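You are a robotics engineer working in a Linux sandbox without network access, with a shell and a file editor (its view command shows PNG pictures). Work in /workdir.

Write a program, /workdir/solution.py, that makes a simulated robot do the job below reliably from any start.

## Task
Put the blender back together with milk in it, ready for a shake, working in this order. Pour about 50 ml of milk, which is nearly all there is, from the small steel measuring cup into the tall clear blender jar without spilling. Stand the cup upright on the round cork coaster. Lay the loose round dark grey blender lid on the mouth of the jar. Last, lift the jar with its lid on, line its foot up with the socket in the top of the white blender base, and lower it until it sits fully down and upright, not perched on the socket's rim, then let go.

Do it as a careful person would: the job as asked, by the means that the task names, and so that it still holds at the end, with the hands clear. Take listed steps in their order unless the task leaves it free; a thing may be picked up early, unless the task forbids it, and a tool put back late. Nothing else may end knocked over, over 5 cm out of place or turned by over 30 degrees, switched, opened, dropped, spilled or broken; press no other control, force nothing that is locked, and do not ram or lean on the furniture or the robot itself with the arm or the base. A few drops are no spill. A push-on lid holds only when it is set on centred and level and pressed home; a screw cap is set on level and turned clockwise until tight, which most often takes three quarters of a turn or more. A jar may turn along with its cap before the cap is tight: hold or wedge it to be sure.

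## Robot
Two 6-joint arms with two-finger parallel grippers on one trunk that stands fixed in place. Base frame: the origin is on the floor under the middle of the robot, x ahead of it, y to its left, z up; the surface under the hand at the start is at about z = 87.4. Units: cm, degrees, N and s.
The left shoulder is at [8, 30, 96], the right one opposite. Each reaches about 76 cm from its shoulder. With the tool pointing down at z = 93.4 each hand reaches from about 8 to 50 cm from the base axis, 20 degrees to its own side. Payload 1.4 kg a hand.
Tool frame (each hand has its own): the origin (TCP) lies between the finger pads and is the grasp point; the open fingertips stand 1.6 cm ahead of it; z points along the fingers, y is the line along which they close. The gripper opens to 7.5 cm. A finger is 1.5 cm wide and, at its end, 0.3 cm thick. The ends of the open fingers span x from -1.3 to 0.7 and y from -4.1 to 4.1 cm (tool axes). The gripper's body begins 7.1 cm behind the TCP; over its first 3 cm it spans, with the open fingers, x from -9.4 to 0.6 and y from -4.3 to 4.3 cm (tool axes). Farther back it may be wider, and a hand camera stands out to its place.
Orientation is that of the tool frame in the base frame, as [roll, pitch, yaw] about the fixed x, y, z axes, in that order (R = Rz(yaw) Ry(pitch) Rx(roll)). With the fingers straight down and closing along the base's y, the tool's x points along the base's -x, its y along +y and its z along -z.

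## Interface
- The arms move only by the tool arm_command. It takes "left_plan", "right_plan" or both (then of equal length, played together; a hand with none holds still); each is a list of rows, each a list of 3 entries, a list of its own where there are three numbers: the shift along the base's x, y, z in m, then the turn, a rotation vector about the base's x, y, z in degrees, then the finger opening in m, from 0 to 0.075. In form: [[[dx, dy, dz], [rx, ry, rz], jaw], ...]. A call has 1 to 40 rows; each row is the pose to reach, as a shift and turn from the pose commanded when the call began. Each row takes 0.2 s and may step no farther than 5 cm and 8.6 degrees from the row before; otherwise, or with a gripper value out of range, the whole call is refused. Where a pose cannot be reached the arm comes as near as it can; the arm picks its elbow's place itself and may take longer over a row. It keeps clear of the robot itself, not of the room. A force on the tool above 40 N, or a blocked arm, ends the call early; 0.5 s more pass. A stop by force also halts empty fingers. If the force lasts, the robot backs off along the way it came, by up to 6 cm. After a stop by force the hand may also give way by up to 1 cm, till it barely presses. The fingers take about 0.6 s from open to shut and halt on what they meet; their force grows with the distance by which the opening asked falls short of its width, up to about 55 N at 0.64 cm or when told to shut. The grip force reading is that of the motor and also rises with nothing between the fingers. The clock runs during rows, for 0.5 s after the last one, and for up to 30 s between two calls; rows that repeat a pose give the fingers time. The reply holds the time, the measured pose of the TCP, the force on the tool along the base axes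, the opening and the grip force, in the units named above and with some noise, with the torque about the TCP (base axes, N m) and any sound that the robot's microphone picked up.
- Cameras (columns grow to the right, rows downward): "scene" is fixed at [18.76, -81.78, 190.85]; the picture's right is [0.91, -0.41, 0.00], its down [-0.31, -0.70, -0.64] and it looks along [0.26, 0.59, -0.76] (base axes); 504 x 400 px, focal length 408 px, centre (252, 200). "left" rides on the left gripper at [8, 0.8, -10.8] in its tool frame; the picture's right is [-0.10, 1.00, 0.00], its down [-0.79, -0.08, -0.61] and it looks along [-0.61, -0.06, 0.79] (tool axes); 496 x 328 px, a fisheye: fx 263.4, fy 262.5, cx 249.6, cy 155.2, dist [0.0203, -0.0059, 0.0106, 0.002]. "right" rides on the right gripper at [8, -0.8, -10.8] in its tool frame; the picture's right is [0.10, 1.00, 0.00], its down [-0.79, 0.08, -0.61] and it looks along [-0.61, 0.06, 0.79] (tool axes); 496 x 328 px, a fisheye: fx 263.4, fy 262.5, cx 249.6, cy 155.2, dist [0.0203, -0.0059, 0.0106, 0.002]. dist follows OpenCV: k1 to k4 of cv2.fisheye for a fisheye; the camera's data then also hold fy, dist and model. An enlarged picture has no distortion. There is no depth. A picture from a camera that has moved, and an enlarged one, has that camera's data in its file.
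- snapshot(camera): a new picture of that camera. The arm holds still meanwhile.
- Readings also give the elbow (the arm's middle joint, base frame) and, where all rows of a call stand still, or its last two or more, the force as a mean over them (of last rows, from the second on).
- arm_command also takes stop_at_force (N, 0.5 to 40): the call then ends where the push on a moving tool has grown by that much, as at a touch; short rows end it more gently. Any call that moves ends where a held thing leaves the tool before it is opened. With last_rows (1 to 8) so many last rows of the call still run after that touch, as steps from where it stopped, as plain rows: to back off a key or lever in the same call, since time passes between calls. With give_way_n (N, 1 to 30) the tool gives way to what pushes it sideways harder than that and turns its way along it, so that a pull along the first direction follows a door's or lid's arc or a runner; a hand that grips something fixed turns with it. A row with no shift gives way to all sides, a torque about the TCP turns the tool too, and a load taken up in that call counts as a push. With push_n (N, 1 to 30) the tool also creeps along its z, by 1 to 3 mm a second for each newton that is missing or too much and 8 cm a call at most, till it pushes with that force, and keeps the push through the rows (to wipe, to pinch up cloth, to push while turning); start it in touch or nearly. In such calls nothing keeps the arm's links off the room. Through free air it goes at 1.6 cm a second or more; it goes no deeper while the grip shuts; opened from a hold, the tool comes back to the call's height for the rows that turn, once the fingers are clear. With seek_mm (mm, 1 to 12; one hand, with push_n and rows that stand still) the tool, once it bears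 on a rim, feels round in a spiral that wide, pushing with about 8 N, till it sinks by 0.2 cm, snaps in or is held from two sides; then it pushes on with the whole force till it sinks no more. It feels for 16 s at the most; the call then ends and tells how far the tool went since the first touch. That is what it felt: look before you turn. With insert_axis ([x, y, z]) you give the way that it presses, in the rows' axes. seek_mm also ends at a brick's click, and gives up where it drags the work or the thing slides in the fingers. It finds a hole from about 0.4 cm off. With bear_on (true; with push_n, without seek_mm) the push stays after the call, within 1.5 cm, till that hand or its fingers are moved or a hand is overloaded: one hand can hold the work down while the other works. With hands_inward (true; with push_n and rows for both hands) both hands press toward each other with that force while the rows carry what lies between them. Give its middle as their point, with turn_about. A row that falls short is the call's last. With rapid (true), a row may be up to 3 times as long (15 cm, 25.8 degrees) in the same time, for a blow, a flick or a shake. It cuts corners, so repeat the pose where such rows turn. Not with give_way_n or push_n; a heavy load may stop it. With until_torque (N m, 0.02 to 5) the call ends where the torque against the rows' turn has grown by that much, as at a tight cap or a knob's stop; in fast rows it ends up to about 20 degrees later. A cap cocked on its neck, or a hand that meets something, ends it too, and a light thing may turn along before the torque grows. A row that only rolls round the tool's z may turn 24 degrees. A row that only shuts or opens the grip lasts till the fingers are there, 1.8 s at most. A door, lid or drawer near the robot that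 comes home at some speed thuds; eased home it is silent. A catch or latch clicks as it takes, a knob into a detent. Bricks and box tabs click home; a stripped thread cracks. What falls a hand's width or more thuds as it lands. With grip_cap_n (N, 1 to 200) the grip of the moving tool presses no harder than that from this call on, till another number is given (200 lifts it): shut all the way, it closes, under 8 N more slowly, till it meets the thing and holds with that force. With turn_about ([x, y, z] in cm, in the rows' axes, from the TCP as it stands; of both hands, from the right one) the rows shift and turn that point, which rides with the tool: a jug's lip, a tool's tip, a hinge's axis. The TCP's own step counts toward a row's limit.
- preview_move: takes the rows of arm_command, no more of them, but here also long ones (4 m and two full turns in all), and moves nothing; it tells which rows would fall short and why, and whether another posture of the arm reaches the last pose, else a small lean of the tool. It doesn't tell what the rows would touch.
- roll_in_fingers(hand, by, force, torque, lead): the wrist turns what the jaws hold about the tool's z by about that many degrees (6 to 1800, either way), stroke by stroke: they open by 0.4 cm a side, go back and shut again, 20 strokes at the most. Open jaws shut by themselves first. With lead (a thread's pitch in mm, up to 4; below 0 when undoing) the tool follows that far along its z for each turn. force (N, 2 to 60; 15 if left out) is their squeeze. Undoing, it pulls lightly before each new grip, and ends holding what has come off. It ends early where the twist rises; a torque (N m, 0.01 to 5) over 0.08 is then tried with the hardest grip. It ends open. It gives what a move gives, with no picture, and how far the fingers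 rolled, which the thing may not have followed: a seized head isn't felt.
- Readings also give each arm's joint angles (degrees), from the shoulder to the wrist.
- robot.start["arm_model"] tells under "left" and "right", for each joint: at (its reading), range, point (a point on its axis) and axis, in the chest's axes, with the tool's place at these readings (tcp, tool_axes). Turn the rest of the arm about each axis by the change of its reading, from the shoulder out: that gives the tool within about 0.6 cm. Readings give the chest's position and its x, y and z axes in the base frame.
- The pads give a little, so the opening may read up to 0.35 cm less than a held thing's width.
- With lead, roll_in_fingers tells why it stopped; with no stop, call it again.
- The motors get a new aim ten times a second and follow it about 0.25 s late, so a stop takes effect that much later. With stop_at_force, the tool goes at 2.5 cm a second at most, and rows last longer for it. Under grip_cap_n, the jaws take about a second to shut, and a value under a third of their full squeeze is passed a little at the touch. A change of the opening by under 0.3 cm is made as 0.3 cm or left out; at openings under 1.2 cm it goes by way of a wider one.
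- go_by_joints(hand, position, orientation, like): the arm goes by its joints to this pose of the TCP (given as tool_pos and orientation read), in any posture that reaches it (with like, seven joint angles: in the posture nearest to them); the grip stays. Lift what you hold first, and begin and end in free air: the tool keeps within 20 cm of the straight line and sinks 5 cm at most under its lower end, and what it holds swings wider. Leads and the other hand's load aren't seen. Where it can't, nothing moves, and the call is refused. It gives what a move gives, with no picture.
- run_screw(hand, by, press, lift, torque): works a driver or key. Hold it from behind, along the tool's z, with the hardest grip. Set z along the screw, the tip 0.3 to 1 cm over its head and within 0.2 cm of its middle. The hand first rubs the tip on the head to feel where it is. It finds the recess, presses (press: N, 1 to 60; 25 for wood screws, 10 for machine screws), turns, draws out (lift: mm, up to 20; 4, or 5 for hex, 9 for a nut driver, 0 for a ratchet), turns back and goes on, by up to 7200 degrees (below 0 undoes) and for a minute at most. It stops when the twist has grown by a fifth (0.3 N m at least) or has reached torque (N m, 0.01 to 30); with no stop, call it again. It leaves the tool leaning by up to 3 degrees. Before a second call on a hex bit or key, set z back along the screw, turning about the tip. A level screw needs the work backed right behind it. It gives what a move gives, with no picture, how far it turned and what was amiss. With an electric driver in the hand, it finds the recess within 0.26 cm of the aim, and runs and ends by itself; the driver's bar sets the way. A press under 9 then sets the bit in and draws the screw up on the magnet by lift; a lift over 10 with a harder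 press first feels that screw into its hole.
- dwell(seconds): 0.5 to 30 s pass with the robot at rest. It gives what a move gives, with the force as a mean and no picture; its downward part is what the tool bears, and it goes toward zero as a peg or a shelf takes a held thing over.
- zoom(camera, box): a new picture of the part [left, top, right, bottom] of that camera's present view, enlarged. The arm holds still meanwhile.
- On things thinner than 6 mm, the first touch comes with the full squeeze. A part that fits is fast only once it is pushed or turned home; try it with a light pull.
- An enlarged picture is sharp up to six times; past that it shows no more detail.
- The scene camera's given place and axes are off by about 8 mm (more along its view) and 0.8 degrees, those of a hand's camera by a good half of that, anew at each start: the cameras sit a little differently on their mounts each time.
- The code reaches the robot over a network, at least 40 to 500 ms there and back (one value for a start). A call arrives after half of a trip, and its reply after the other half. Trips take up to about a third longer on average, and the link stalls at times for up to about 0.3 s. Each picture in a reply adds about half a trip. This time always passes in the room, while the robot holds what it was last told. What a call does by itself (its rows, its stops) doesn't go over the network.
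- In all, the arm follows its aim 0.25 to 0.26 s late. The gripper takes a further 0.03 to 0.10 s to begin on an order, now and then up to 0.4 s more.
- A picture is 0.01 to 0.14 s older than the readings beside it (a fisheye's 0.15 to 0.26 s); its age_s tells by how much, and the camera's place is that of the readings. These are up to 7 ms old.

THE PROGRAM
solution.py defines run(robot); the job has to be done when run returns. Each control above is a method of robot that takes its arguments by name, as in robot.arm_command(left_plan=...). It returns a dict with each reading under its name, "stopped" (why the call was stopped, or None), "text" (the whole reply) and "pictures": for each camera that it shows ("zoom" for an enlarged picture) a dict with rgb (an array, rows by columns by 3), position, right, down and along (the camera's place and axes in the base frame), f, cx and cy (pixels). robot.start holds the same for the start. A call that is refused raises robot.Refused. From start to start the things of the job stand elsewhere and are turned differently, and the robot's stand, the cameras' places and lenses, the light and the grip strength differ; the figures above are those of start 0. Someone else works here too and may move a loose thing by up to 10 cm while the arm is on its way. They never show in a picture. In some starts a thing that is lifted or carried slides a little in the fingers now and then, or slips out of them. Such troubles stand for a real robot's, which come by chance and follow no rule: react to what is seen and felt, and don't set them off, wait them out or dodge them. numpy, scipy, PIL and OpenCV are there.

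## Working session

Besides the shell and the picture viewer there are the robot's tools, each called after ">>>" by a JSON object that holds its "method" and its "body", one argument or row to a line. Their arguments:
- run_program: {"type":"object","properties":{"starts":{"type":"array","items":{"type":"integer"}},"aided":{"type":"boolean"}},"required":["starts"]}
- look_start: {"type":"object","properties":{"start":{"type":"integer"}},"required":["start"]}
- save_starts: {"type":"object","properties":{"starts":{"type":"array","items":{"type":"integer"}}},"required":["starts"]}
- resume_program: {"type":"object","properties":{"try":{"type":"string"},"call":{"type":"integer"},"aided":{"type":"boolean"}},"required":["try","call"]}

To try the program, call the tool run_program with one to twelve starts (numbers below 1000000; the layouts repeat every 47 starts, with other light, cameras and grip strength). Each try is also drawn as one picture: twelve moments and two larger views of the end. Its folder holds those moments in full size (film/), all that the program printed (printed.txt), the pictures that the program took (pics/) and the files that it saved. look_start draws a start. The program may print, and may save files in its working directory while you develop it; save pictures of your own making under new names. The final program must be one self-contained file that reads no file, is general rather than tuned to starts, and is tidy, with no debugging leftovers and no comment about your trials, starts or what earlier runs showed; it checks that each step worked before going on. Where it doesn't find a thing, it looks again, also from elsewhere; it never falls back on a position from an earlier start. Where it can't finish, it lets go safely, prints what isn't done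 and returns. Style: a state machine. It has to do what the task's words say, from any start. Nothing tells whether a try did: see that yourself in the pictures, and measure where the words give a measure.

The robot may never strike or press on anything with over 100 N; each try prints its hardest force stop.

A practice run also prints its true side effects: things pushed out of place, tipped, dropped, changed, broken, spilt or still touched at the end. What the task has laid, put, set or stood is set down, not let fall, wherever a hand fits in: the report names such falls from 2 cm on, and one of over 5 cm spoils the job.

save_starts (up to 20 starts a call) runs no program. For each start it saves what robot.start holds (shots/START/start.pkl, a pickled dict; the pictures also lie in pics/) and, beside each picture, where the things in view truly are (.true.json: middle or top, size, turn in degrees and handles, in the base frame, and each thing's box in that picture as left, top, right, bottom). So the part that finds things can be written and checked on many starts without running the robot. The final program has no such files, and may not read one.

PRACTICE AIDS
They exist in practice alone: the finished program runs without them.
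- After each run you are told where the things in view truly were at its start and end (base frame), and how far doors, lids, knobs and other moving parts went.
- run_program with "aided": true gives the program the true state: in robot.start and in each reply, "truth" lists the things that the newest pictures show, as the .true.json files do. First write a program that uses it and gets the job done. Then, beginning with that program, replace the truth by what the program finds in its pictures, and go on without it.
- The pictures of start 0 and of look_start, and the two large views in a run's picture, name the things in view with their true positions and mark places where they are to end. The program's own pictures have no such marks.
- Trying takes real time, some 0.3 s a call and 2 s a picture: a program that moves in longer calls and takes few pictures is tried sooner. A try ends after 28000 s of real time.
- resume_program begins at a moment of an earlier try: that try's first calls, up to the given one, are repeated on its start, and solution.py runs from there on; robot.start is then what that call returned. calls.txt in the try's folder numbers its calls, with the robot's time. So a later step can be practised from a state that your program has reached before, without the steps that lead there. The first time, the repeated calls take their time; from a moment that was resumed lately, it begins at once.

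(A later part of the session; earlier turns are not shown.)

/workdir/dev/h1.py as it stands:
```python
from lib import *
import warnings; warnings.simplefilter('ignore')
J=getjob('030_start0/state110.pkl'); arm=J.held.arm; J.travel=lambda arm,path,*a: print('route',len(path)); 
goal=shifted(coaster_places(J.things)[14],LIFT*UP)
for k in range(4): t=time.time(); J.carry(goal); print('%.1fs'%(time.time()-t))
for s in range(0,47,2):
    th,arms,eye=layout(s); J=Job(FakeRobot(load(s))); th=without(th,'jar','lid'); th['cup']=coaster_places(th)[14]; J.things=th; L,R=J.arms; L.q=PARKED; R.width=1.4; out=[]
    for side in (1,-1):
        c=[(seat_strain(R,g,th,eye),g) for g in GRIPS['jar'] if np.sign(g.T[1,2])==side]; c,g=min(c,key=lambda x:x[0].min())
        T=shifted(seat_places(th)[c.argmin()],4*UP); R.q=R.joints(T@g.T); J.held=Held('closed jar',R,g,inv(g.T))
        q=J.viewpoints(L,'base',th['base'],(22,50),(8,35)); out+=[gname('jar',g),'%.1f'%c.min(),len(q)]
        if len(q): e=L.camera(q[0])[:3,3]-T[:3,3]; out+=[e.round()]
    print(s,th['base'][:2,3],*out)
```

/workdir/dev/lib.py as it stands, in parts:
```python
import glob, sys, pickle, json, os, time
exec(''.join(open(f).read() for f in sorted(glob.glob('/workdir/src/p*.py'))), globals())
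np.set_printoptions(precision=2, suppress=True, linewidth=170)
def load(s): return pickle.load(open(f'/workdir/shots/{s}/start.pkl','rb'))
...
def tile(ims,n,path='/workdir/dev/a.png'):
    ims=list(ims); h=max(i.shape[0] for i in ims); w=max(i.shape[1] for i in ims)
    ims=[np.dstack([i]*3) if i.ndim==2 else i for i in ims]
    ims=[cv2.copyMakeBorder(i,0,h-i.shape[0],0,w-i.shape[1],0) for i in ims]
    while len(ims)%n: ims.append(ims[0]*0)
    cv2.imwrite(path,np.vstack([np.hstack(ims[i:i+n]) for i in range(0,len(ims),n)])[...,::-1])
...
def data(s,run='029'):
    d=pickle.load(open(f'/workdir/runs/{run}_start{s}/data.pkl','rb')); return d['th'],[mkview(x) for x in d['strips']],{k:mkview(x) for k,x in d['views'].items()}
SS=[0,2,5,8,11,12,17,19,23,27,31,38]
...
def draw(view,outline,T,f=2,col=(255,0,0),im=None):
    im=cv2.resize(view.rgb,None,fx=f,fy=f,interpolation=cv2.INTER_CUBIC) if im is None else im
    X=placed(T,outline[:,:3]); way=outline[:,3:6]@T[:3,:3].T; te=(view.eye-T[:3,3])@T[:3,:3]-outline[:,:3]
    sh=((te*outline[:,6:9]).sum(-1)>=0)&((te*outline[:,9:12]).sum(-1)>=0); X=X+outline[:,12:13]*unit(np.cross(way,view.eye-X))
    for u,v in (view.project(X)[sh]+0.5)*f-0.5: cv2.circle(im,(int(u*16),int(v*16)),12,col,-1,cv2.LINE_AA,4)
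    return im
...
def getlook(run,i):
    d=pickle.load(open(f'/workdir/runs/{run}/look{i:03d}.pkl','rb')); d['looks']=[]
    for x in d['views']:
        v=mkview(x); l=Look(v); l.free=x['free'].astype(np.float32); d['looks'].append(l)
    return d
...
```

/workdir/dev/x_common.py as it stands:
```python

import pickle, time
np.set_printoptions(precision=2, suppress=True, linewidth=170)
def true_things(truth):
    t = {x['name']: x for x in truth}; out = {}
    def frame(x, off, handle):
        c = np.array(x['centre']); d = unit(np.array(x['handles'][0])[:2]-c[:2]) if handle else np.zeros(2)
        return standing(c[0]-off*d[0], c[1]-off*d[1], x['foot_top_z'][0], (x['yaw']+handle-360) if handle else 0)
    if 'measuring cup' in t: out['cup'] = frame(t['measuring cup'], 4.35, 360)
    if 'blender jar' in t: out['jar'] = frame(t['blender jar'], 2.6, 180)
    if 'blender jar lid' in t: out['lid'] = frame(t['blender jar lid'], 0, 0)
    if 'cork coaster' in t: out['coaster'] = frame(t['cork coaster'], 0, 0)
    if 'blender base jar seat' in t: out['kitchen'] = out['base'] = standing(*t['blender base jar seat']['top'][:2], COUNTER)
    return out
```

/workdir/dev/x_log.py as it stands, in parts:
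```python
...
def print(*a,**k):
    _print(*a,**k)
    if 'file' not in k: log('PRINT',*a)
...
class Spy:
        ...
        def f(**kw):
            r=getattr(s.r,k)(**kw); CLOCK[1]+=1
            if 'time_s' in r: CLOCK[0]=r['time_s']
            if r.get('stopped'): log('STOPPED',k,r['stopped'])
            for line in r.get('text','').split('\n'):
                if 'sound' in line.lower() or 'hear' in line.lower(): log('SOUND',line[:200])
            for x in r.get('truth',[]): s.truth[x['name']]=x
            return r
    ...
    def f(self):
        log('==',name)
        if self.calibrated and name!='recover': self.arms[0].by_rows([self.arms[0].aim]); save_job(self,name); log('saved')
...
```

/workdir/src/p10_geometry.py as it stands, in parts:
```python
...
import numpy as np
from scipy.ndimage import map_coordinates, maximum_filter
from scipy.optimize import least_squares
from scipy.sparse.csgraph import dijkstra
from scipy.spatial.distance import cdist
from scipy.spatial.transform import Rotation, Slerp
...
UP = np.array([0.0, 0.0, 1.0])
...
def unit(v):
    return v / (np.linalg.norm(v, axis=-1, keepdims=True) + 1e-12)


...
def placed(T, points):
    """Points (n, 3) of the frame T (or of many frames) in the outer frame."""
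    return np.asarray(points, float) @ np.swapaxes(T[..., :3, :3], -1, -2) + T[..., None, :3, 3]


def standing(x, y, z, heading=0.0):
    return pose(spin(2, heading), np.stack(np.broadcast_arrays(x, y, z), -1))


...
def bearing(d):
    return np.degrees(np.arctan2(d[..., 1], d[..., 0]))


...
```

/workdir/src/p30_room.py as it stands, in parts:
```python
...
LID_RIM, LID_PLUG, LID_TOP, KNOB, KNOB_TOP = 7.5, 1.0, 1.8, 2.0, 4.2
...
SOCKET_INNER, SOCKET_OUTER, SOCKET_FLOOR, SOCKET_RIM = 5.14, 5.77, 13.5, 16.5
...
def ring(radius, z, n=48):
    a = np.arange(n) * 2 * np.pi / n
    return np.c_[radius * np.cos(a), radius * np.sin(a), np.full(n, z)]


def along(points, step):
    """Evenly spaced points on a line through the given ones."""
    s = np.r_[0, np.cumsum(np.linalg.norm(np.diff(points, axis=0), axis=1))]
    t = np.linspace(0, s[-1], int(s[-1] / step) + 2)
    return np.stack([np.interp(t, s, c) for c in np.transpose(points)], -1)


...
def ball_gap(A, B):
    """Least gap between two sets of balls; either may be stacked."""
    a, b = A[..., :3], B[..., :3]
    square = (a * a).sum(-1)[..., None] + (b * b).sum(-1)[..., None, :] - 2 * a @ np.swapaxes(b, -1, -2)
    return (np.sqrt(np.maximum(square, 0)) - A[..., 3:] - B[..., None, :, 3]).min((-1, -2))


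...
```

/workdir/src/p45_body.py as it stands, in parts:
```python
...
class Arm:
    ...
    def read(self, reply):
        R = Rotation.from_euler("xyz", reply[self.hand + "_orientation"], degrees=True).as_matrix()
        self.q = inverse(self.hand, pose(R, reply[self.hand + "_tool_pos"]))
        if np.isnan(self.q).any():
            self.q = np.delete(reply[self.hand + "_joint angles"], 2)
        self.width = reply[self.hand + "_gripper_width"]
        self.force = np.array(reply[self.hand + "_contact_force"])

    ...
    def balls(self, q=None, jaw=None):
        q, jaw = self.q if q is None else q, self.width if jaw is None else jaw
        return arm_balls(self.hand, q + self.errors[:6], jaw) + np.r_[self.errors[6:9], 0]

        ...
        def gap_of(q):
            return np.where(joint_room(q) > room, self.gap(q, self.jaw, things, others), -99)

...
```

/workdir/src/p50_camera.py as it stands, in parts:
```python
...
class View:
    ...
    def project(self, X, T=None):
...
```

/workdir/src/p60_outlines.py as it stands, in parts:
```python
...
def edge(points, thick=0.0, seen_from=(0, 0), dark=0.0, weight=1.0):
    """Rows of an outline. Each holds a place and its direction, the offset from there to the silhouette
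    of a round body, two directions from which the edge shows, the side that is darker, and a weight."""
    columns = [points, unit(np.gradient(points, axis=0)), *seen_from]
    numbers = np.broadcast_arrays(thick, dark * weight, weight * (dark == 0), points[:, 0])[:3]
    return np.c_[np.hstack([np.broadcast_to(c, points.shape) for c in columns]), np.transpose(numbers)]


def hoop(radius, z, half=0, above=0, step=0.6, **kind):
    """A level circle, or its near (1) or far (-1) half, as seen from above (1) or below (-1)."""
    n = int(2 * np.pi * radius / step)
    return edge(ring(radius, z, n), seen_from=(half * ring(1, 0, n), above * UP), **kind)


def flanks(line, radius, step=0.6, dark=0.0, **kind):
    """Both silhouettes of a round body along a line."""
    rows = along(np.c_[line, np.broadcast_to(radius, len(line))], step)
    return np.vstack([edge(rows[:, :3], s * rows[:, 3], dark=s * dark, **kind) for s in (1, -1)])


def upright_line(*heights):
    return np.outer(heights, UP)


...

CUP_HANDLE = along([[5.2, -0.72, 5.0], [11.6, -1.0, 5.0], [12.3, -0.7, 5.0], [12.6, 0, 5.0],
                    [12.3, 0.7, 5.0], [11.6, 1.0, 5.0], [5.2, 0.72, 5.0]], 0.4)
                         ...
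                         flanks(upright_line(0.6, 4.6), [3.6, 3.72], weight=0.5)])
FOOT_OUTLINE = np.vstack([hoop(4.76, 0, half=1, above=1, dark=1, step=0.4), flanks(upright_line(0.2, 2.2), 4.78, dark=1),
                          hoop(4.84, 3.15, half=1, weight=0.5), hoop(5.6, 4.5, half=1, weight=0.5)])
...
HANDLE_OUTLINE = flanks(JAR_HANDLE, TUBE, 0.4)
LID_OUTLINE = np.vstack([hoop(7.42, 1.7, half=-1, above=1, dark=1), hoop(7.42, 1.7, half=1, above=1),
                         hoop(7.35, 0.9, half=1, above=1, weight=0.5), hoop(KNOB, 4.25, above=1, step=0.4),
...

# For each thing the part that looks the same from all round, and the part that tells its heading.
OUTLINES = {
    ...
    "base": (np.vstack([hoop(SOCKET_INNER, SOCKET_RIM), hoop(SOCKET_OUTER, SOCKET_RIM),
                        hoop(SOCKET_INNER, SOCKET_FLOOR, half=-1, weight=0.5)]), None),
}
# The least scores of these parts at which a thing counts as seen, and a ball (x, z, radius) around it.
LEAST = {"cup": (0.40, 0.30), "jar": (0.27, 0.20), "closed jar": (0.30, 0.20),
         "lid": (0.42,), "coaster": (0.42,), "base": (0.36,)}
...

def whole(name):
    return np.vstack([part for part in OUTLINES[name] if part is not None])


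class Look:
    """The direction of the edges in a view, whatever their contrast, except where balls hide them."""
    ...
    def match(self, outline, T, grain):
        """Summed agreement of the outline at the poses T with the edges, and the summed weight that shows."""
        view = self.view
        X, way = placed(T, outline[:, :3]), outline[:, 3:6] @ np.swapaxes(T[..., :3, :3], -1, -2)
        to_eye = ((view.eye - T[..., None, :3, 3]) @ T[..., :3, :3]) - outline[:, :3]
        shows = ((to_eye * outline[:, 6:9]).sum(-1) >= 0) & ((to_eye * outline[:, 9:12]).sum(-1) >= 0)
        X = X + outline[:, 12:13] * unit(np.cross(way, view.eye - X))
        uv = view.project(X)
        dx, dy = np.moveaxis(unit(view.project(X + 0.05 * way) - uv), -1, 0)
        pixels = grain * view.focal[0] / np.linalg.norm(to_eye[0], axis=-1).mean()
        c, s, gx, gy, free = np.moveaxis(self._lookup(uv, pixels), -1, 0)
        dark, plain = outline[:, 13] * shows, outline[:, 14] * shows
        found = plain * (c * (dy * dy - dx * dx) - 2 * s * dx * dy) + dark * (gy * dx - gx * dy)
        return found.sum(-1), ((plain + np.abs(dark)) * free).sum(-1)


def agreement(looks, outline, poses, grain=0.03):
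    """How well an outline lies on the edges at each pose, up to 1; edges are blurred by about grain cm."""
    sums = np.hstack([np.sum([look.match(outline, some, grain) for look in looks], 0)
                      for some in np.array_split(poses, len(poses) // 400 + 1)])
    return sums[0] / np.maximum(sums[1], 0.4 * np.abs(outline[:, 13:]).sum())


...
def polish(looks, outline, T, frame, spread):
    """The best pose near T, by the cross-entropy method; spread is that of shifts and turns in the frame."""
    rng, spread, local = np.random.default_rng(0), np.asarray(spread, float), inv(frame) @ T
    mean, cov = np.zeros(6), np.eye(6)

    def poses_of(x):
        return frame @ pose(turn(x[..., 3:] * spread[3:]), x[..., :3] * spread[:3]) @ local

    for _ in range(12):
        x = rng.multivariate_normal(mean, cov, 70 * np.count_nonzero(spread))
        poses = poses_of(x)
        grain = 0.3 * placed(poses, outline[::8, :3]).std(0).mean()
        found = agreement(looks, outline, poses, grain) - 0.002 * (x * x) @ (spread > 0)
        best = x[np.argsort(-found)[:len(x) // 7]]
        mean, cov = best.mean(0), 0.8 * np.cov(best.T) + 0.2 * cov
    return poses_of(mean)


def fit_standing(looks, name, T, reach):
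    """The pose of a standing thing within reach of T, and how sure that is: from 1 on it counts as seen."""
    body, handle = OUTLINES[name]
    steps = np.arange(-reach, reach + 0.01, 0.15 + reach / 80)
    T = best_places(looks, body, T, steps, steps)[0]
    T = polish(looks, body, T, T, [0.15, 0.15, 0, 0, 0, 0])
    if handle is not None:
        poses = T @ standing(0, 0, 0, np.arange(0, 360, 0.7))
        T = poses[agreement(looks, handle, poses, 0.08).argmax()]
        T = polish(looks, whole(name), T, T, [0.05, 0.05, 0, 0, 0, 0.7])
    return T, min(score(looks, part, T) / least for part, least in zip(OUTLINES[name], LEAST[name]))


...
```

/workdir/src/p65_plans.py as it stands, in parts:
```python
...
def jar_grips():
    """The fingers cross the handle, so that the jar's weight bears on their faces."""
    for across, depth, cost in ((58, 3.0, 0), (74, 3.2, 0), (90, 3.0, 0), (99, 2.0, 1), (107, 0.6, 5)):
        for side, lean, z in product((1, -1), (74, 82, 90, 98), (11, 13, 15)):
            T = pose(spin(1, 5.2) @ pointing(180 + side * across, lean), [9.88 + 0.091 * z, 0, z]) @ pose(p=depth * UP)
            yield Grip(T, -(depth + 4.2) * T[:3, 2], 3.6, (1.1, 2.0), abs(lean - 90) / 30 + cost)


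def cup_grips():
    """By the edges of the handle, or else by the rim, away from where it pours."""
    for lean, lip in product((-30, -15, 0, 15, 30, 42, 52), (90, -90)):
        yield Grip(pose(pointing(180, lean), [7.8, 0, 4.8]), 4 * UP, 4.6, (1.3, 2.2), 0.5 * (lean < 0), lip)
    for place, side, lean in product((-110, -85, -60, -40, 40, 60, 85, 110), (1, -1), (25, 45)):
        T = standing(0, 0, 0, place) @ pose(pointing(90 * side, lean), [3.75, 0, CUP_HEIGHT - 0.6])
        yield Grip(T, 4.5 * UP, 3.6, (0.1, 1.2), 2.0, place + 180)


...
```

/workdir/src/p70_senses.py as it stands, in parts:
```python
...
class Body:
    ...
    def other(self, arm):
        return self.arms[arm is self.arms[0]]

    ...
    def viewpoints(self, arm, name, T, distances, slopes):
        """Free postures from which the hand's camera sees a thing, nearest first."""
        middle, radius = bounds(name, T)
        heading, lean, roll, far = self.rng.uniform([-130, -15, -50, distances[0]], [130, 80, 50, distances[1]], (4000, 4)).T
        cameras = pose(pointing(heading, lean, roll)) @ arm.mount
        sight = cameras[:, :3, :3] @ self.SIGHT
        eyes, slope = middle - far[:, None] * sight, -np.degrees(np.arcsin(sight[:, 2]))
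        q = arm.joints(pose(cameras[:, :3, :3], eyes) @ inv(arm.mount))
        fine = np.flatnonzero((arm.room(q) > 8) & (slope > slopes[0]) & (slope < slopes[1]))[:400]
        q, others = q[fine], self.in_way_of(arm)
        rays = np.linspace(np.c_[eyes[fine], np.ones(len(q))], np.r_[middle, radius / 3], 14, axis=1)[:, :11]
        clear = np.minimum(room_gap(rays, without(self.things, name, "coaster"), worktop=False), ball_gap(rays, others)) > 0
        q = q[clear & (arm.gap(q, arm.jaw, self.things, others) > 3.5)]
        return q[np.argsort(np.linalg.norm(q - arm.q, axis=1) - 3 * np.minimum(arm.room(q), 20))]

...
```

```bash
cd /workdir; export OMP_NUM_THREADS=1
cat > src/p40_routes.py <<'EOF'
# ---------------------------------------------------------------- routes

TRAVEL_GAP = 1.8


def find_route(start, goal, scale, spread, gap_of, rng):
    """States that lead from start to goal around obstacles, with two corners at most.

    The gap that is asked for grows from what the two ends have to TRAVEL_GAP.
    """
    ends = np.array([start, goal])
    at_ends = gap_of(ends) - 0.2

    def length(d):
        return np.linalg.norm(d / scale, axis=-1)

    def free(states):
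        flat = states.reshape(-1, len(goal))
        gaps = np.concatenate([gap_of(some) for some in np.array_split(flat, len(flat) // 600 + 1)])
        asked = np.minimum(TRAVEL_GAP, (at_ends + 0.08 * length(flat[:, None] - ends)).min(1))
        return (gaps > asked).reshape(states.shape[:-1])

    def roughly_free(a, b):
        return free(np.linspace(a, b, 11)[1:-1]).all(0)

    def line(*corners):
        legs = [np.linspace(a, b, int(np.abs((b - a) / scale).max()) + 2)[1:] for a, b in zip(corners, corners[1:])]
        return np.vstack([start] + legs)

    if free(line(start, goal)).all():
        return line(start, goal)
    for wider in (0.6, 1.0, 1.6, 2.4, 1.0):
        size = 300, len(goal)
        share = np.clip(rng.uniform(-0.3, 1.3, (300, 1)) + rng.normal(0, 0.4, size), 0, 1)
        nodes = start + share * (goal - start) + wider * spread * rng.normal(size=size) * rng.random((300, 1))
        nodes = np.vstack([ends, nodes[free(nodes)][:110]])
        first, last = (np.vstack([end, nodes[roughly_free(end, nodes)]]) for end in ends)
        total = length(first - start)[:, None] + length(first[:, None] - last) + length(last - goal)
        order = np.argsort(total * rng.uniform(1, 1.25, total.shape), axis=None)[:250]
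        i, j = np.unravel_index(order, total.shape)
        for a, b in np.stack([first[i], last[j]], 1)[roughly_free(first[i], last[j])][:30]:
            if free(line(start, a, b, goal)).all():
                return line(start, a, b, goal)
    return None


EOF
python - <<'EOF'
import re
def edit(f,*pairs):
    p='/workdir/src/'+f; s=open(p).read()
    for a,b in pairs:
        assert s.count(a)==1,(f,a,s.count(a)); s=s.replace(a,b)
    open(p,'w').write(s)
edit('p10_geometry.py',("import map_coordinates, maximum_filter","import maximum_filter"),("from scipy.sparse.csgraph import dijkstra\n",""))
edit('p65_plans.py',("((58, 3.0, 0), (74, 3.2, 0), (90, 3.0, 0), (99, 2.0, 1), (107, 0.6, 5))","((58, 2.7, 0), (74, 2.7, 0), (90, 2.5, 0.3), (99, 1.7, 1), (106, 0.5, 5))"),
 ("for side, lean, z in product((1, -1), (74, 82, 90, 98), (11, 13, 15)):","for side, (lean, z) in product((1, -1), ((83, 10.8), (90, 11.2), (90, 12.6), (97, 13.8), (104, 14.8))):"),
 ("3.6, (1.1, 2.0), abs(lean - 90) / 30 + cost)","3.6, (1.1, 1.7), abs(lean - 93) / 20 + cost)"),("[7.8, 0, 4.8]","[7.8, 0, 4.9]"))
s=open('/workdir/src/p60_outlines.py').read()
a=s.index("CUP_HANDLE = along"); b=s.index("FOOT_OUTLINE =")
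s=s[:a]+'''CUP_HANDLE = along([[5.0, -0.7, 5.1], [11.45, -1.0, 5.1], [12.15, -0.7, 5.1], [12.45, 0, 5.1],
                    [12.15, 0.7, 5.1], [11.45, 1.0, 5.1], [5.0, 0.7, 5.1]], 0.4)
CUP_OUTLINE = np.vstack([hoop(3.82, 5.08, step=0.35, thick=-0.09), hoop(3.82, 5.08, thick=0.1, weight=0.5),
                         hoop(3.52, 0.12, half=1, weight=0.5), flanks(upright_line(0.6, 4.6), [3.56, 3.79], weight=0.5)])
'''+s[b:]
a=s.index("LID_OUTLINE ="); b=s.index("# For each thing the part")
s=s[:a]+'''LID_OUTLINE = np.vstack([hoop(7.4, 1.69, half=1), hoop(7.4, 1.69, half=-1, above=1, dark=1),
                         hoop(7.3, 0.86, half=1, weight=0.5), hoop(7.3, 0.86, half=-1, above=-1, dark=-1),
                         hoop(1.98, 4.28, above=1, step=0.4), hoop(1.98, 1.76, half=1, above=1, step=0.4, weight=0.5),
                         flanks(upright_line(2.0, 4.1), KNOB, 0.4, seen_from=(0, UP))])

'''+s[b:]
open('/workdir/src/p60_outlines.py','w').write(s)
edit('p60_outlines.py',
 ("hoop(SOCKET_INNER, SOCKET_FLOOR, half=-1, weight=0.5)]), None),","hoop(SOCKET_INNER, SOCKET_FLOOR, half=-1, above=1, weight=0.5),\n                        flanks(upright_line(SOCKET_FLOOR + 0.3, SOCKET_RIM - 0.2), SOCKET_OUTER, 0.4)]), None),"),
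 ("X = X + outline[:, 12:13] * unit(np.cross(way, view.eye - X))","X = silhouette(X, way, outline[:, 12:13], view.eye)"),
 ("def whole(name):",'''def silhouette(X, way, radius, eye):
    """Where the sight grazes a round body that runs along the way through X."""
    aside = np.cross(way, eye - X)
    return X + radius * aside / np.sqrt(np.maximum((aside * aside).sum(-1, keepdims=True) - radius ** 2, 1.0))


def whole(name):'''),
 ('''    """How well an outline lies on the edges at each pose, up to 1; edges are blurred by about grain cm."""
    sums = np.hstack([np.sum([look.match(outline, some, grain) for look in looks], 0)
                      for some in np.array_split(poses, len(poses) // 400 + 1)])
    return sums[0] / np.maximum(sums[1], 0.4 * np.abs(outline[:, 13:]).sum())
''','''    """How well what shows of an outline lies on the edges at each pose, up to 1."""
    found, showing = matched(looks, outline, poses, grain)
    return found / np.maximum(showing, 0.3)
'''),
 ("def agreement(looks",'''def matched(looks, outline, poses, grain=0.03):
    """For each pose, the shares of an outline that lie on edges and that show; edges are blurred by grain cm."""
    sums = np.hstack([np.sum([look.match(outline, some, grain) for look in looks], 0)
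                      for some in np.array_split(poses, len(poses) // 400 + 1)])
    return sums / np.abs(outline[:, 13:]).sum()


def agreement(looks'''),
 ("found = agreement(looks, outline, poses, grain) - 0.002","found = matched(looks, outline, poses, grain)[0] - 0.002"),
 ("poses[agreement(looks, handle, poses, 0.08).argmax()]","poses[matched(looks, handle, poses, 0.08)[0].argmax()]"),
 ('"cup": (0.40, 0.30)','"cup": (0.36, 0.30)'),('"closed jar": (0.30, 0.20)','"closed jar": (0.36, 0.20)'))
edit('p70_senses.py',("(4000, 4)","(8000, 4)"),("[:400]","[:600]"),("ball_gap(rays, others)) > 0","ball_gap(rays, self.other(arm).balls())) > 0"))
s=open('/workdir/dev/lib.py').read(); s=s.replace("X=X+outline[:,12:13]*unit(np.cross(way,view.eye-X))","X=silhouette(X,way,outline[:,12:13],view.eye)"); open('/workdir/dev/lib.py','w').write(s)
EOF
cat > dev/ed.py <<'EOF'
def edit(f,*pairs):
    p='/workdir/src/'+f if not f.startswith('/') else f; s=open(p).read()
    for a,b in pairs:
        if s.count(a)!=1: print('MISS',f,s.count(a),a[:70]); continue
        s=s.replace(a,b)
    open(p,'w').write(s)
def between(f,a,b,new):
    p='/workdir/src/'+f; s=open(p).read(); i=s.index(a); j=s.index(b,i) if b else len(s); open(p,'w').write(s[:i]+new+s[j:])
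EOF
cd dev; time python h1.py
```

```text
route 42
1.7s
route 42
1.8s
route 46
1.7s
route 41
1.2s
0 [ 76.5 -26.5] b-59/l107/z16 0.0 1 [-19.  44.   5.] b58/l93/z11 0.0 1 [-26.  38.   7.]
2 [ 76.5 -16.5] b-59/l100/z14 0.0 21 [-34.  32.   6.] b59/l107/z16 0.0 9 [-36.  28.   4.]
4 [ 76.5 -16.5] b-59/l100/z14 0.0 20 [-34.  31.   6.] b59/l107/z16 0.0 8 [-36.  28.   4.]
6 [ 76.5 -16.5] b-59/l100/z14 0.0 19 [-34.  31.   6.] b59/l107/z16 0.0 8 [-36.  28.   4.]
8 [ 76.5 -16.5] b-59/l107/z16 0.1 18 [-34.  31.   5.] b59/l107/z16 0.0 9 [-36.  28.   4.]
10 [ 76.5 -26.5] b-59/l107/z16 0.3 1 [-19.  44.   5.] b59/l100/z14 0.0 1 [-26.  38.   7.]
12 [ 76.5 -26.5] b-58/l93/z11 0.0 2 [-19.  44.   5.] b58/l93/z11 0.0 1 [-26.  38.   7.]
14 [ 76.5 -26.5] b-59/l107/z16 0.0 1 [-19.  44.   5.] b58/l93/z11 0.0 1 [-26.  38.   7.]
16 [ 76.5 -16.5] b-59/l107/z16 0.3 18 [-34.  32.   6.] b59/l107/z16 0.0 10 [-36.  28.   4.]
18 [ 76.5 -26.5] b-59/l107/z16 0.8 1 [-19.  44.   5.] b59/l100/z14 0.0 1 [-26.  38.   7.]
20 [ 76.5 -26.5] b-59/l107/z16 0.0 1 [-19.  44.   5.] b58/l93/z11 0.0 1 [-26.  38.   7.]
22 [ 76.5 -21.5] b-58/l93/z11 0.0 9 [-19.  44.   5.] b58/l93/z11 0.0 5 [-26.  38.   7.]
24 [ 76.5 -31.5] b-58/l93/z11 0.5 0 b58/l93/z11 0.0 0
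26 [ 76.5 -16.5] b-59/l107/z16 0.8 18 [-34.  32.   5.] b59/l107/z16 0.0 8 [-36.  28.   4.]
28 [ 76.5 -26.5] b-59/l107/z16 0.4 1 [-19.  44.   5.] b59/l100/z14 0.0 1 [-26.  38.   7.]
30 [ 76.5 -26.5] b-58/l93/z11 0.0 1 [-19.  44.   5.] b59/l100/z14 0.0 1 [-26.  38.   7.]
32 [ 76.5 -16.5] b-59/l100/z14 0.0 20 [-34.  31.   6.] b59/l107/z16 0.0 8 [-36.  28.   4.]
34 [ 76.5 -26.5] b-58/l93/z11 0.0 2 [-19.  44.   5.] b59/l100/z14 0.0 1 [-26.  38.   7.]
36 [ 76.5 -26.5] b-58/l93/z11 0.0 2 [-19.  44.   5.] b58/l93/z11 0.0 1 [-26.  38.   7.]
38 [ 76.5 -16.5] b-59/l107/z16 0.9 18 [-34.  31.   6.] b59/l107/z16 0.5 9 [-36.  28.   4.]
40 [ 76.5 -21.5] b-59/l100/z14 0.5 9 [-19.  44.   5.] b58/l93/z11 0.0 5 [-26.  38.   7.]
42 [ 71.5 -26.5] b-58/l86/z11 0.5 5 [-25.  42.   5.] b58/l86/z11 0.0 6 [-26.  38.   7.]
44 [ 76.5 -16.5] b-59/l107/z16 0.7 18 [-34.  31.   6.] b59/l107/z16 0.0 8 [-36.  28.   4.]
46 [ 76.5 -26.5] b-58/l93/z11 0.0 1 [-19.  44.   5.] b58/l93/z11 0.0 1 [-26.  38.   7.]
real	0m8.572s
user	0m7.792s
sys	0m0.690s
```

```bash
cd /workdir; grep -n -B8 -A8 SOUND runs/030_start0/log.txt | cut -c1-230 | head -80; grep -n "==\|milk\|plan\|lowered" runs/030_start0/log.txt | cut -c1-150 | head -50
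```

```text
90-  358 #220 fit jar (44.87,-13.22,91.40 h120.3 t0.0) d [-0.16  0.03] sure 1.21 [0.33] [0.47] TRUE [43.0, -11.1, 102.4] y-60.0 t0 z91.4 L43
91-  369 #222 watch jar 0.20 seen 0.22
92-  372 #224 watch jar 0.32 seen 0.45
93-  374 #226 watch jar 0.39 seen 0.66
94-  374 #228 held lid (44.86,-12.81,113.74 h90.5 t4.0) d [-0.31  0.41 -1.42] [ 2.67 -3.55 -0.21] [0.59 0.61] w 3.85 TRUE [44.1, -13.1, 115.9] y-91.0 t4 z113.1 L44
95-  381 #235 held lid (44.70,-13.20,114.54 h88.6 t0.3) d [-0.01 -0.01 -0.01] [ 0.01  0.05 -1.75] [0.64 0.58] w 3.85 TRUE [44.1, -13.5, 116.7] y-91.0 t1 z114.5 L45
96-  390 #241 lowered -0.10 [ 0.14 -0.01]
97-  390 #241 PRINT lid high -0.09868307909982832
98:  394 #244 SOUND heard: snap
99-  394 #245 fit closed jar (44.94,-13.29,91.40 h120.7 t0.0) d [ 0.06 -0.07] sure 1.59 [0.62] [0.32] TRUE [43.0, -11.1, 102.4] y-60.0 t0 z91.4 L46
100-  394 #245 == take_jar
101-  396 #246 saved
102-  396 #247 fit base (77.24,-26.02,91.40 h0.0 t0.0) d [-0.03  0.01] sure 1.76 [0.64] TRUE [76.5, -26.5, 104.9] y-80.0 tNone z0 L47
103-  396 #248 fit closed jar (44.97,-13.29,91.40 h121.0 t0.0) d [0.03 0.  ] sure 1.66 [0.61] [0.33] TRUE [43.0, -11.1, 102.4] y-60.0 t0 z91.4 L48
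104-  396 #248 plan closed jar 0.0 right b58/l93/z11 None
105-  403 #251 watch closed jar 0.67 seen 0.62
106-  405 #254 fit closed jar (44.95,-13.25,91.40 h121.0 t0.0) d [-0.02  0.03] sure 1.98 [0.69 0.1 ] [0.36 0.5 ] TRUE [43.0, -11.1, 102.4] y-60.0 t0 z91.4 L49
1:    0 #0 == survey
16:  134 #74 == take_cup
19:  141 #79 milk 75.7 [np.float64(74.0), np.float64(75.7)]
20:  141 #79 plan cup 0.9 right hdl52 None
23:  155 #91 == pour
31:  191 #109 == stand_cup
34:  191 #111 plan cup 0.0 right hdl52 None
36:  191 #111 == recover
43:  191 #117 == stand_cup
46:  213 #119 plan cup 0.0 right hdl52 None
48:  213 #119 == recover
53:  213 #123 == stand_cup
56:  232 #125 plan cup 0.0 right hdl52 None
61:  256 #142 lowered 0.32 [0.41 0.41]
64:  271 #152 milk 20.6 [np.float64(19.8), np.float64(21.5)]
66:  271 #152 == place_jar
69:  272 #154 plan jar 5.0 left b58/l93/z15 (44.91,-13.19,91.40 h120.0 t0.0)
74:  316 #186 lowered -0.22 [0.07 0.18]
76:  322 #191 == place_jar
79:  324 #193 plan jar 0.0 right b58/l93/z11 None
80:  324 #193 == take_lid
83:  325 #195 plan lid 0.1 right hdl52 None
88:  355 #218 == lay_lid
96:  390 #241 lowered -0.10 [ 0.14 -0.01]
100:  394 #245 == take_jar
104:  396 #248 plan closed jar 0.0 right b58/l93/z11 None
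108:  415 #262 == seat_jar
123:  506 #340 == recover
127:  506 #343 == take_jar
134:  508 #352 == recover
138:  508 #355 == take_jar
145:  534 #364 == recover
149:  534 #367 == take_jar
156:  559 #376 == recover
160:  559 #379 == take_jar
167:  585 #388 == recover
171:  585 #391 == take_jar
178:  611 #400 == recover
182:  611 #403 == take_jar
189:  637 #412 == recover
193:  637 #415 == take_jar
200:  662 #424 == give_up
```

```bash
cd /workdir/dev; export OMP_NUM_THREADS=1; grep -n "fit cup" ../runs/030_start0/log.txt | cut -c1-200 | head -8; cat > m1.py <<'EOF'
from lib import *
ims=[]
for i,k in ((12,1),(33,1)):
    d=getlook('030_start0',i); l=d['looks'][k]; uv=l.view.project(placed(d['T'],ring(4.3,5,20))); a,b=uv.min(0).astype(int),uv.max(0).astype(int)
    ims.append(cv2.resize(l.view.rgb[max(a[1],0):b[1]+40,max(a[0],0):b[0]],(400,400),interpolation=cv2.INTER_CUBIC))
res=pickle.load(open('v1.pkl','rb'))
for s in SS[:10]:
    v=data(s)[2]['cup']; T=res[s,'cup']; uv=v.project(placed(T,np.vstack([ring(4.3,5,20),ring(4,0,20)]))); a,b=uv.min(0).astype(int),uv.max(0).astype(int)
    ims.append(cv2.resize(v.rgb[max(a[1],0):b[1],max(a[0],0):b[0]],(400,400),interpolation=cv2.INTER_CUBIC)); cv2.putText(ims[-1],str(s),(5,20),0,.7,(0,255,0),2)
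tile(ims,4)
EOF
python m1.py
```

```text
4:   12 #24 fit cup (51.82,-33.71,91.40 h-173.7 t0.0) d [ 0.01 -0.13] sure 1.82 [0.73] [0.67] TRUE [49.5, -33.8, 94.0] y-173.0 t0 z91.4 L2
13:  134 #72 fit cup (54.33,-33.11,91.40 h-173.5 t0.0) d [-0.22 -0.07] sure 1.78 [0.71] [0.68] TRUE [49.5, -33.8, 94.0] y-173.0 t0 z91.4 L9
18:  141 #79 fit cup (54.31,-33.07,91.40 h-173.0 t0.0) d [-0.02  0.03] sure 1.64 [0.73 0.6 ] [0.01 0.61] TRUE [49.5, -33.8, 94.0] y-173.0 t0 z91.4 L12
21:  146 #83 fit cup (54.36,-32.96,91.40 h-172.8 t0.0) d [0.05 0.12] sure 1.23 [0.6  0.42] [0.18 0.55] TRUE [49.5, -33.8, 94.0] y-173.0 t0 z91.4 L13
62:  260 #147 fit cup (46.11,16.96,91.90 h160.4 t0.0) d [0.51 0.68] sure 1.10 [0.66 0.22] [-0.01  0.54] TRUE [42.1, 14.7, 94.5] y-150.0 t0 z91.9 L32
63:  271 #152 fit cup (46.11,17.22,91.90 h-149.6 t0.0) d [0.   0.26] sure 1.76 [0.68 0.73] [0.77 0.75] TRUE [42.1, 14.7, 94.5] y-150.0 t0 z91.9 L33
126:  506 #343 fit cup (46.20,17.02,91.90 h-151.0 t0.0) d [ 0.09 -0.2 ] sure 1.87 [0.75] [0.66] TRUE [42.1, 14.7, 94.5] y-150.0 t0 z91.9 L63
137:  508 #355 fit cup (46.21,17.09,91.90 h-150.6 t0.0) d [0.01 0.07] sure 1.89 [0.76] [0.69] TRUE [42.1, 14.7, 94.5] y-150.0 t0 z91.9 L70
```

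View /workdir/dev/a.png

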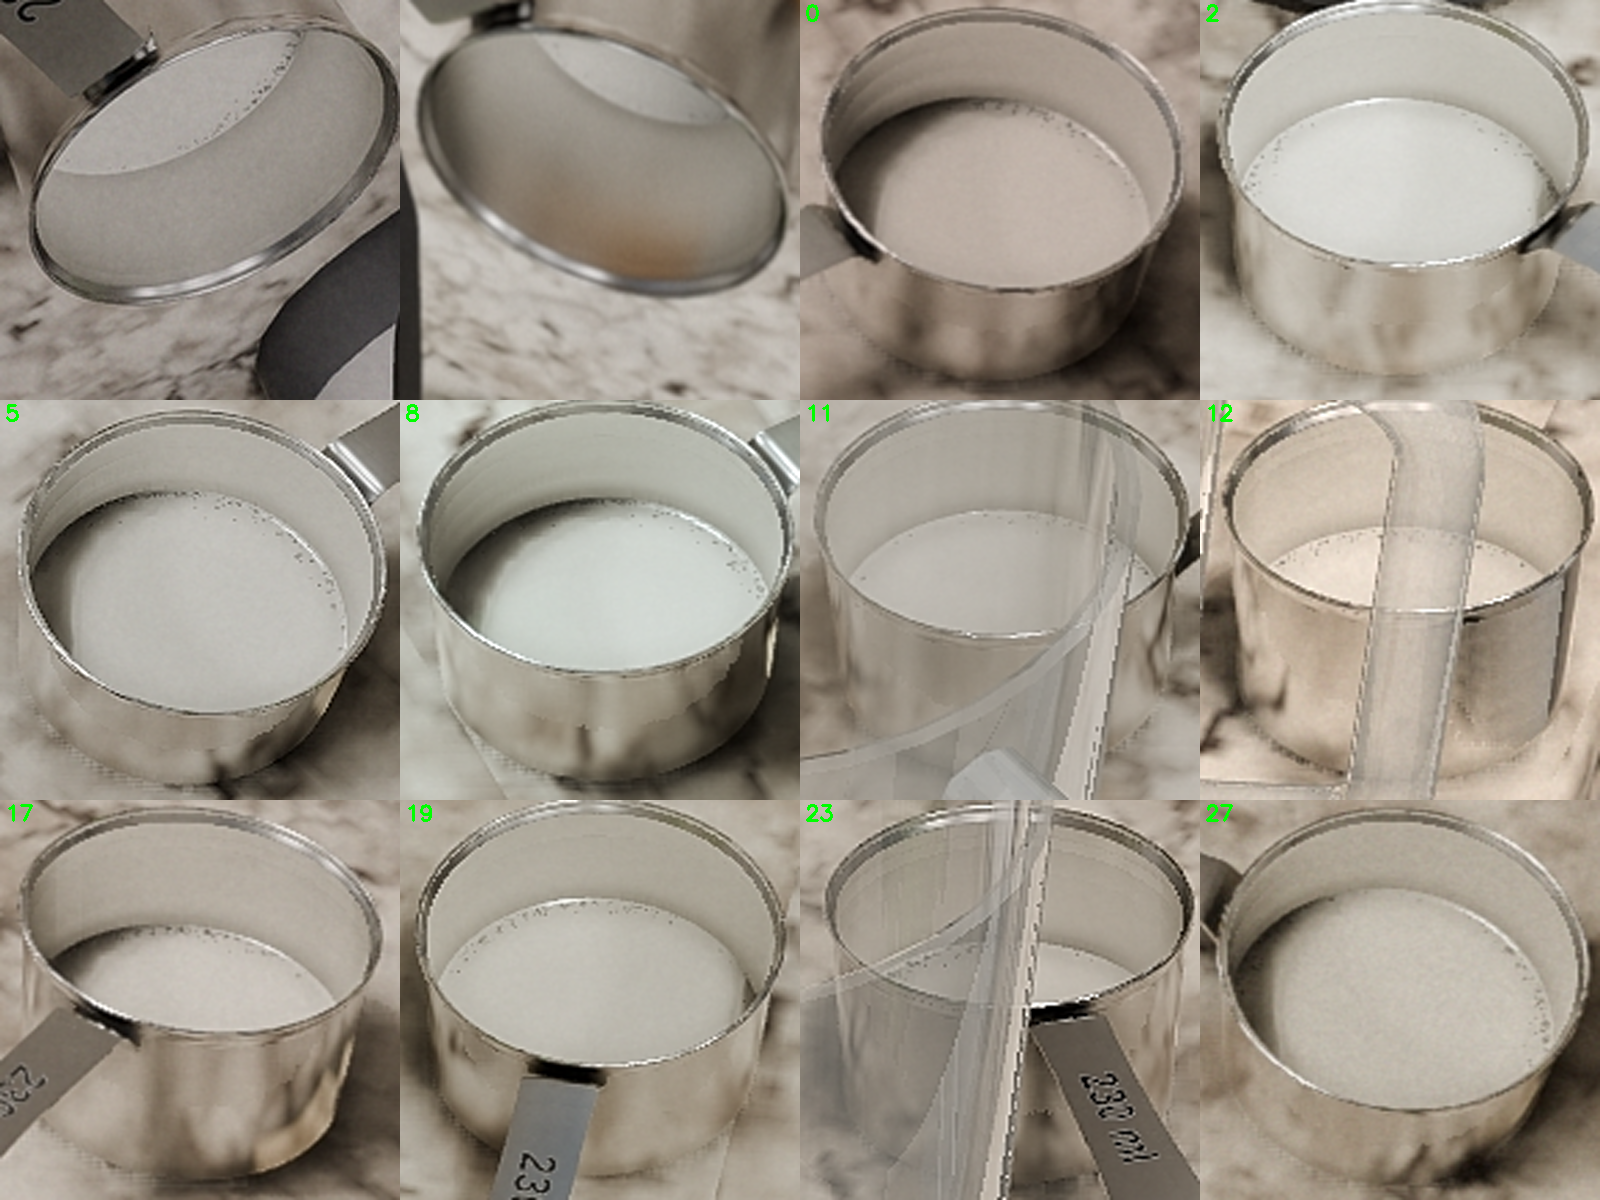

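```bash
cd /workdir/dev; export OMP_NUM_THREADS=1; cat > m2.py <<'EOF'
from lib import *
res=pickle.load(open('v1.pkl','rb')); S=[]
for i,k in ((12,1),(12,0),(33,1),(33,0)):
    d=getlook('030_start0',i); S.append(('L%d:%d'%(i,k),d['looks'][k],d['T']))
for s in SS: S.append((s,Look(data(s)[2]['cup']),res[s,'cup']))
for n,l,T in S:
    T=polish([l],whole('cup'),T,T,[.15,.15,0,0,0,1]); lv=np.arange(0.1,3.2,0.02); out=[]
    for r in (3.3,3.4,3.45,3.5,3.55,3.6,3.7,3.8):
        P=standing(T[0,3],T[1,3],T[2,3]+lv,bearing(l.view.eye-T[:3,3])); m=matched([l],edge(ring(r,0,120)[30:91]),P)[0]; out.append('%.2f/%.2f'%(lv[m.argmax()],m.max()))
    print(n,'slope %.0f'%np.degrees(np.arcsin(unit(l.view.eye-T[:3,3])[2])),*out)
EOF
python m2.py
```

```text
L12:1 slope 42 2.12/0.38 2.04/0.42 2.00/0.41 1.96/0.41 1.92/0.43 1.88/0.44 1.80/0.44 1.74/0.34
L12:0 slope 59 2.36/0.54 2.24/0.59 2.12/0.61 2.06/0.66 1.94/0.67 1.84/0.66 1.64/0.61 1.46/0.55
L33:1 slope 43 0.98/0.34 0.92/0.36 0.86/0.37 0.82/0.37 0.76/0.36 0.70/0.37 0.64/0.37 0.54/0.32
L33:0 slope 44 1.04/0.45 0.90/0.44 0.84/0.44 0.82/0.43 0.76/0.42 0.70/0.42 0.62/0.41 0.54/0.43
0 slope 60 2.32/0.66 2.10/0.71 1.96/0.68 1.88/0.65 1.88/0.59 1.84/0.62 1.66/0.61 1.42/0.59
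2 slope 54 2.34/0.58 2.28/0.61 2.22/0.65 1.98/0.67 1.86/0.71 1.84/0.69 1.66/0.67 1.48/0.62
5 slope 65 2.44/0.51 2.32/0.57 2.34/0.60 2.02/0.66 1.92/0.65 1.72/0.70 1.52/0.65 1.34/0.60
8 slope 55 2.40/0.60 2.40/0.64 2.20/0.66 2.14/0.69 2.04/0.69 2.00/0.65 1.86/0.67 1.70/0.67
11 slope 46 2.20/0.36 2.14/0.42 2.06/0.45 2.02/0.48 1.94/0.51 1.90/0.48 1.76/0.47 1.62/0.37
12 slope 39 2.04/0.32 1.96/0.41 1.92/0.45 1.86/0.43 1.80/0.43 1.78/0.41 1.68/0.38 1.62/0.36
17 slope 44 1.86/0.56 1.74/0.52 1.72/0.52 1.72/0.49 1.64/0.50 1.58/0.52 1.50/0.52 1.38/0.47
19 slope 54 2.52/0.67 2.18/0.67 2.16/0.68 2.02/0.69 2.00/0.73 1.90/0.75 1.74/0.73 1.58/0.68
23 slope 36 2.08/0.27 2.02/0.30 1.92/0.28 1.90/0.32 1.88/0.33 1.84/0.33 1.74/0.33 1.66/0.24
27 slope 65 2.36/0.52 2.28/0.55 2.16/0.61 2.08/0.62 1.90/0.67 1.84/0.69 1.56/0.63 1.32/0.58
31 slope 56 2.48/0.71 2.34/0.73 2.14/0.74 2.08/0.73 1.96/0.73 1.94/0.73 1.80/0.67 1.60/0.65
38 slope 66 2.50/0.60 2.30/0.65 2.10/0.65 1.98/0.67 1.90/0.70 1.80/0.70 1.60/0.65 1.36/0.63
```

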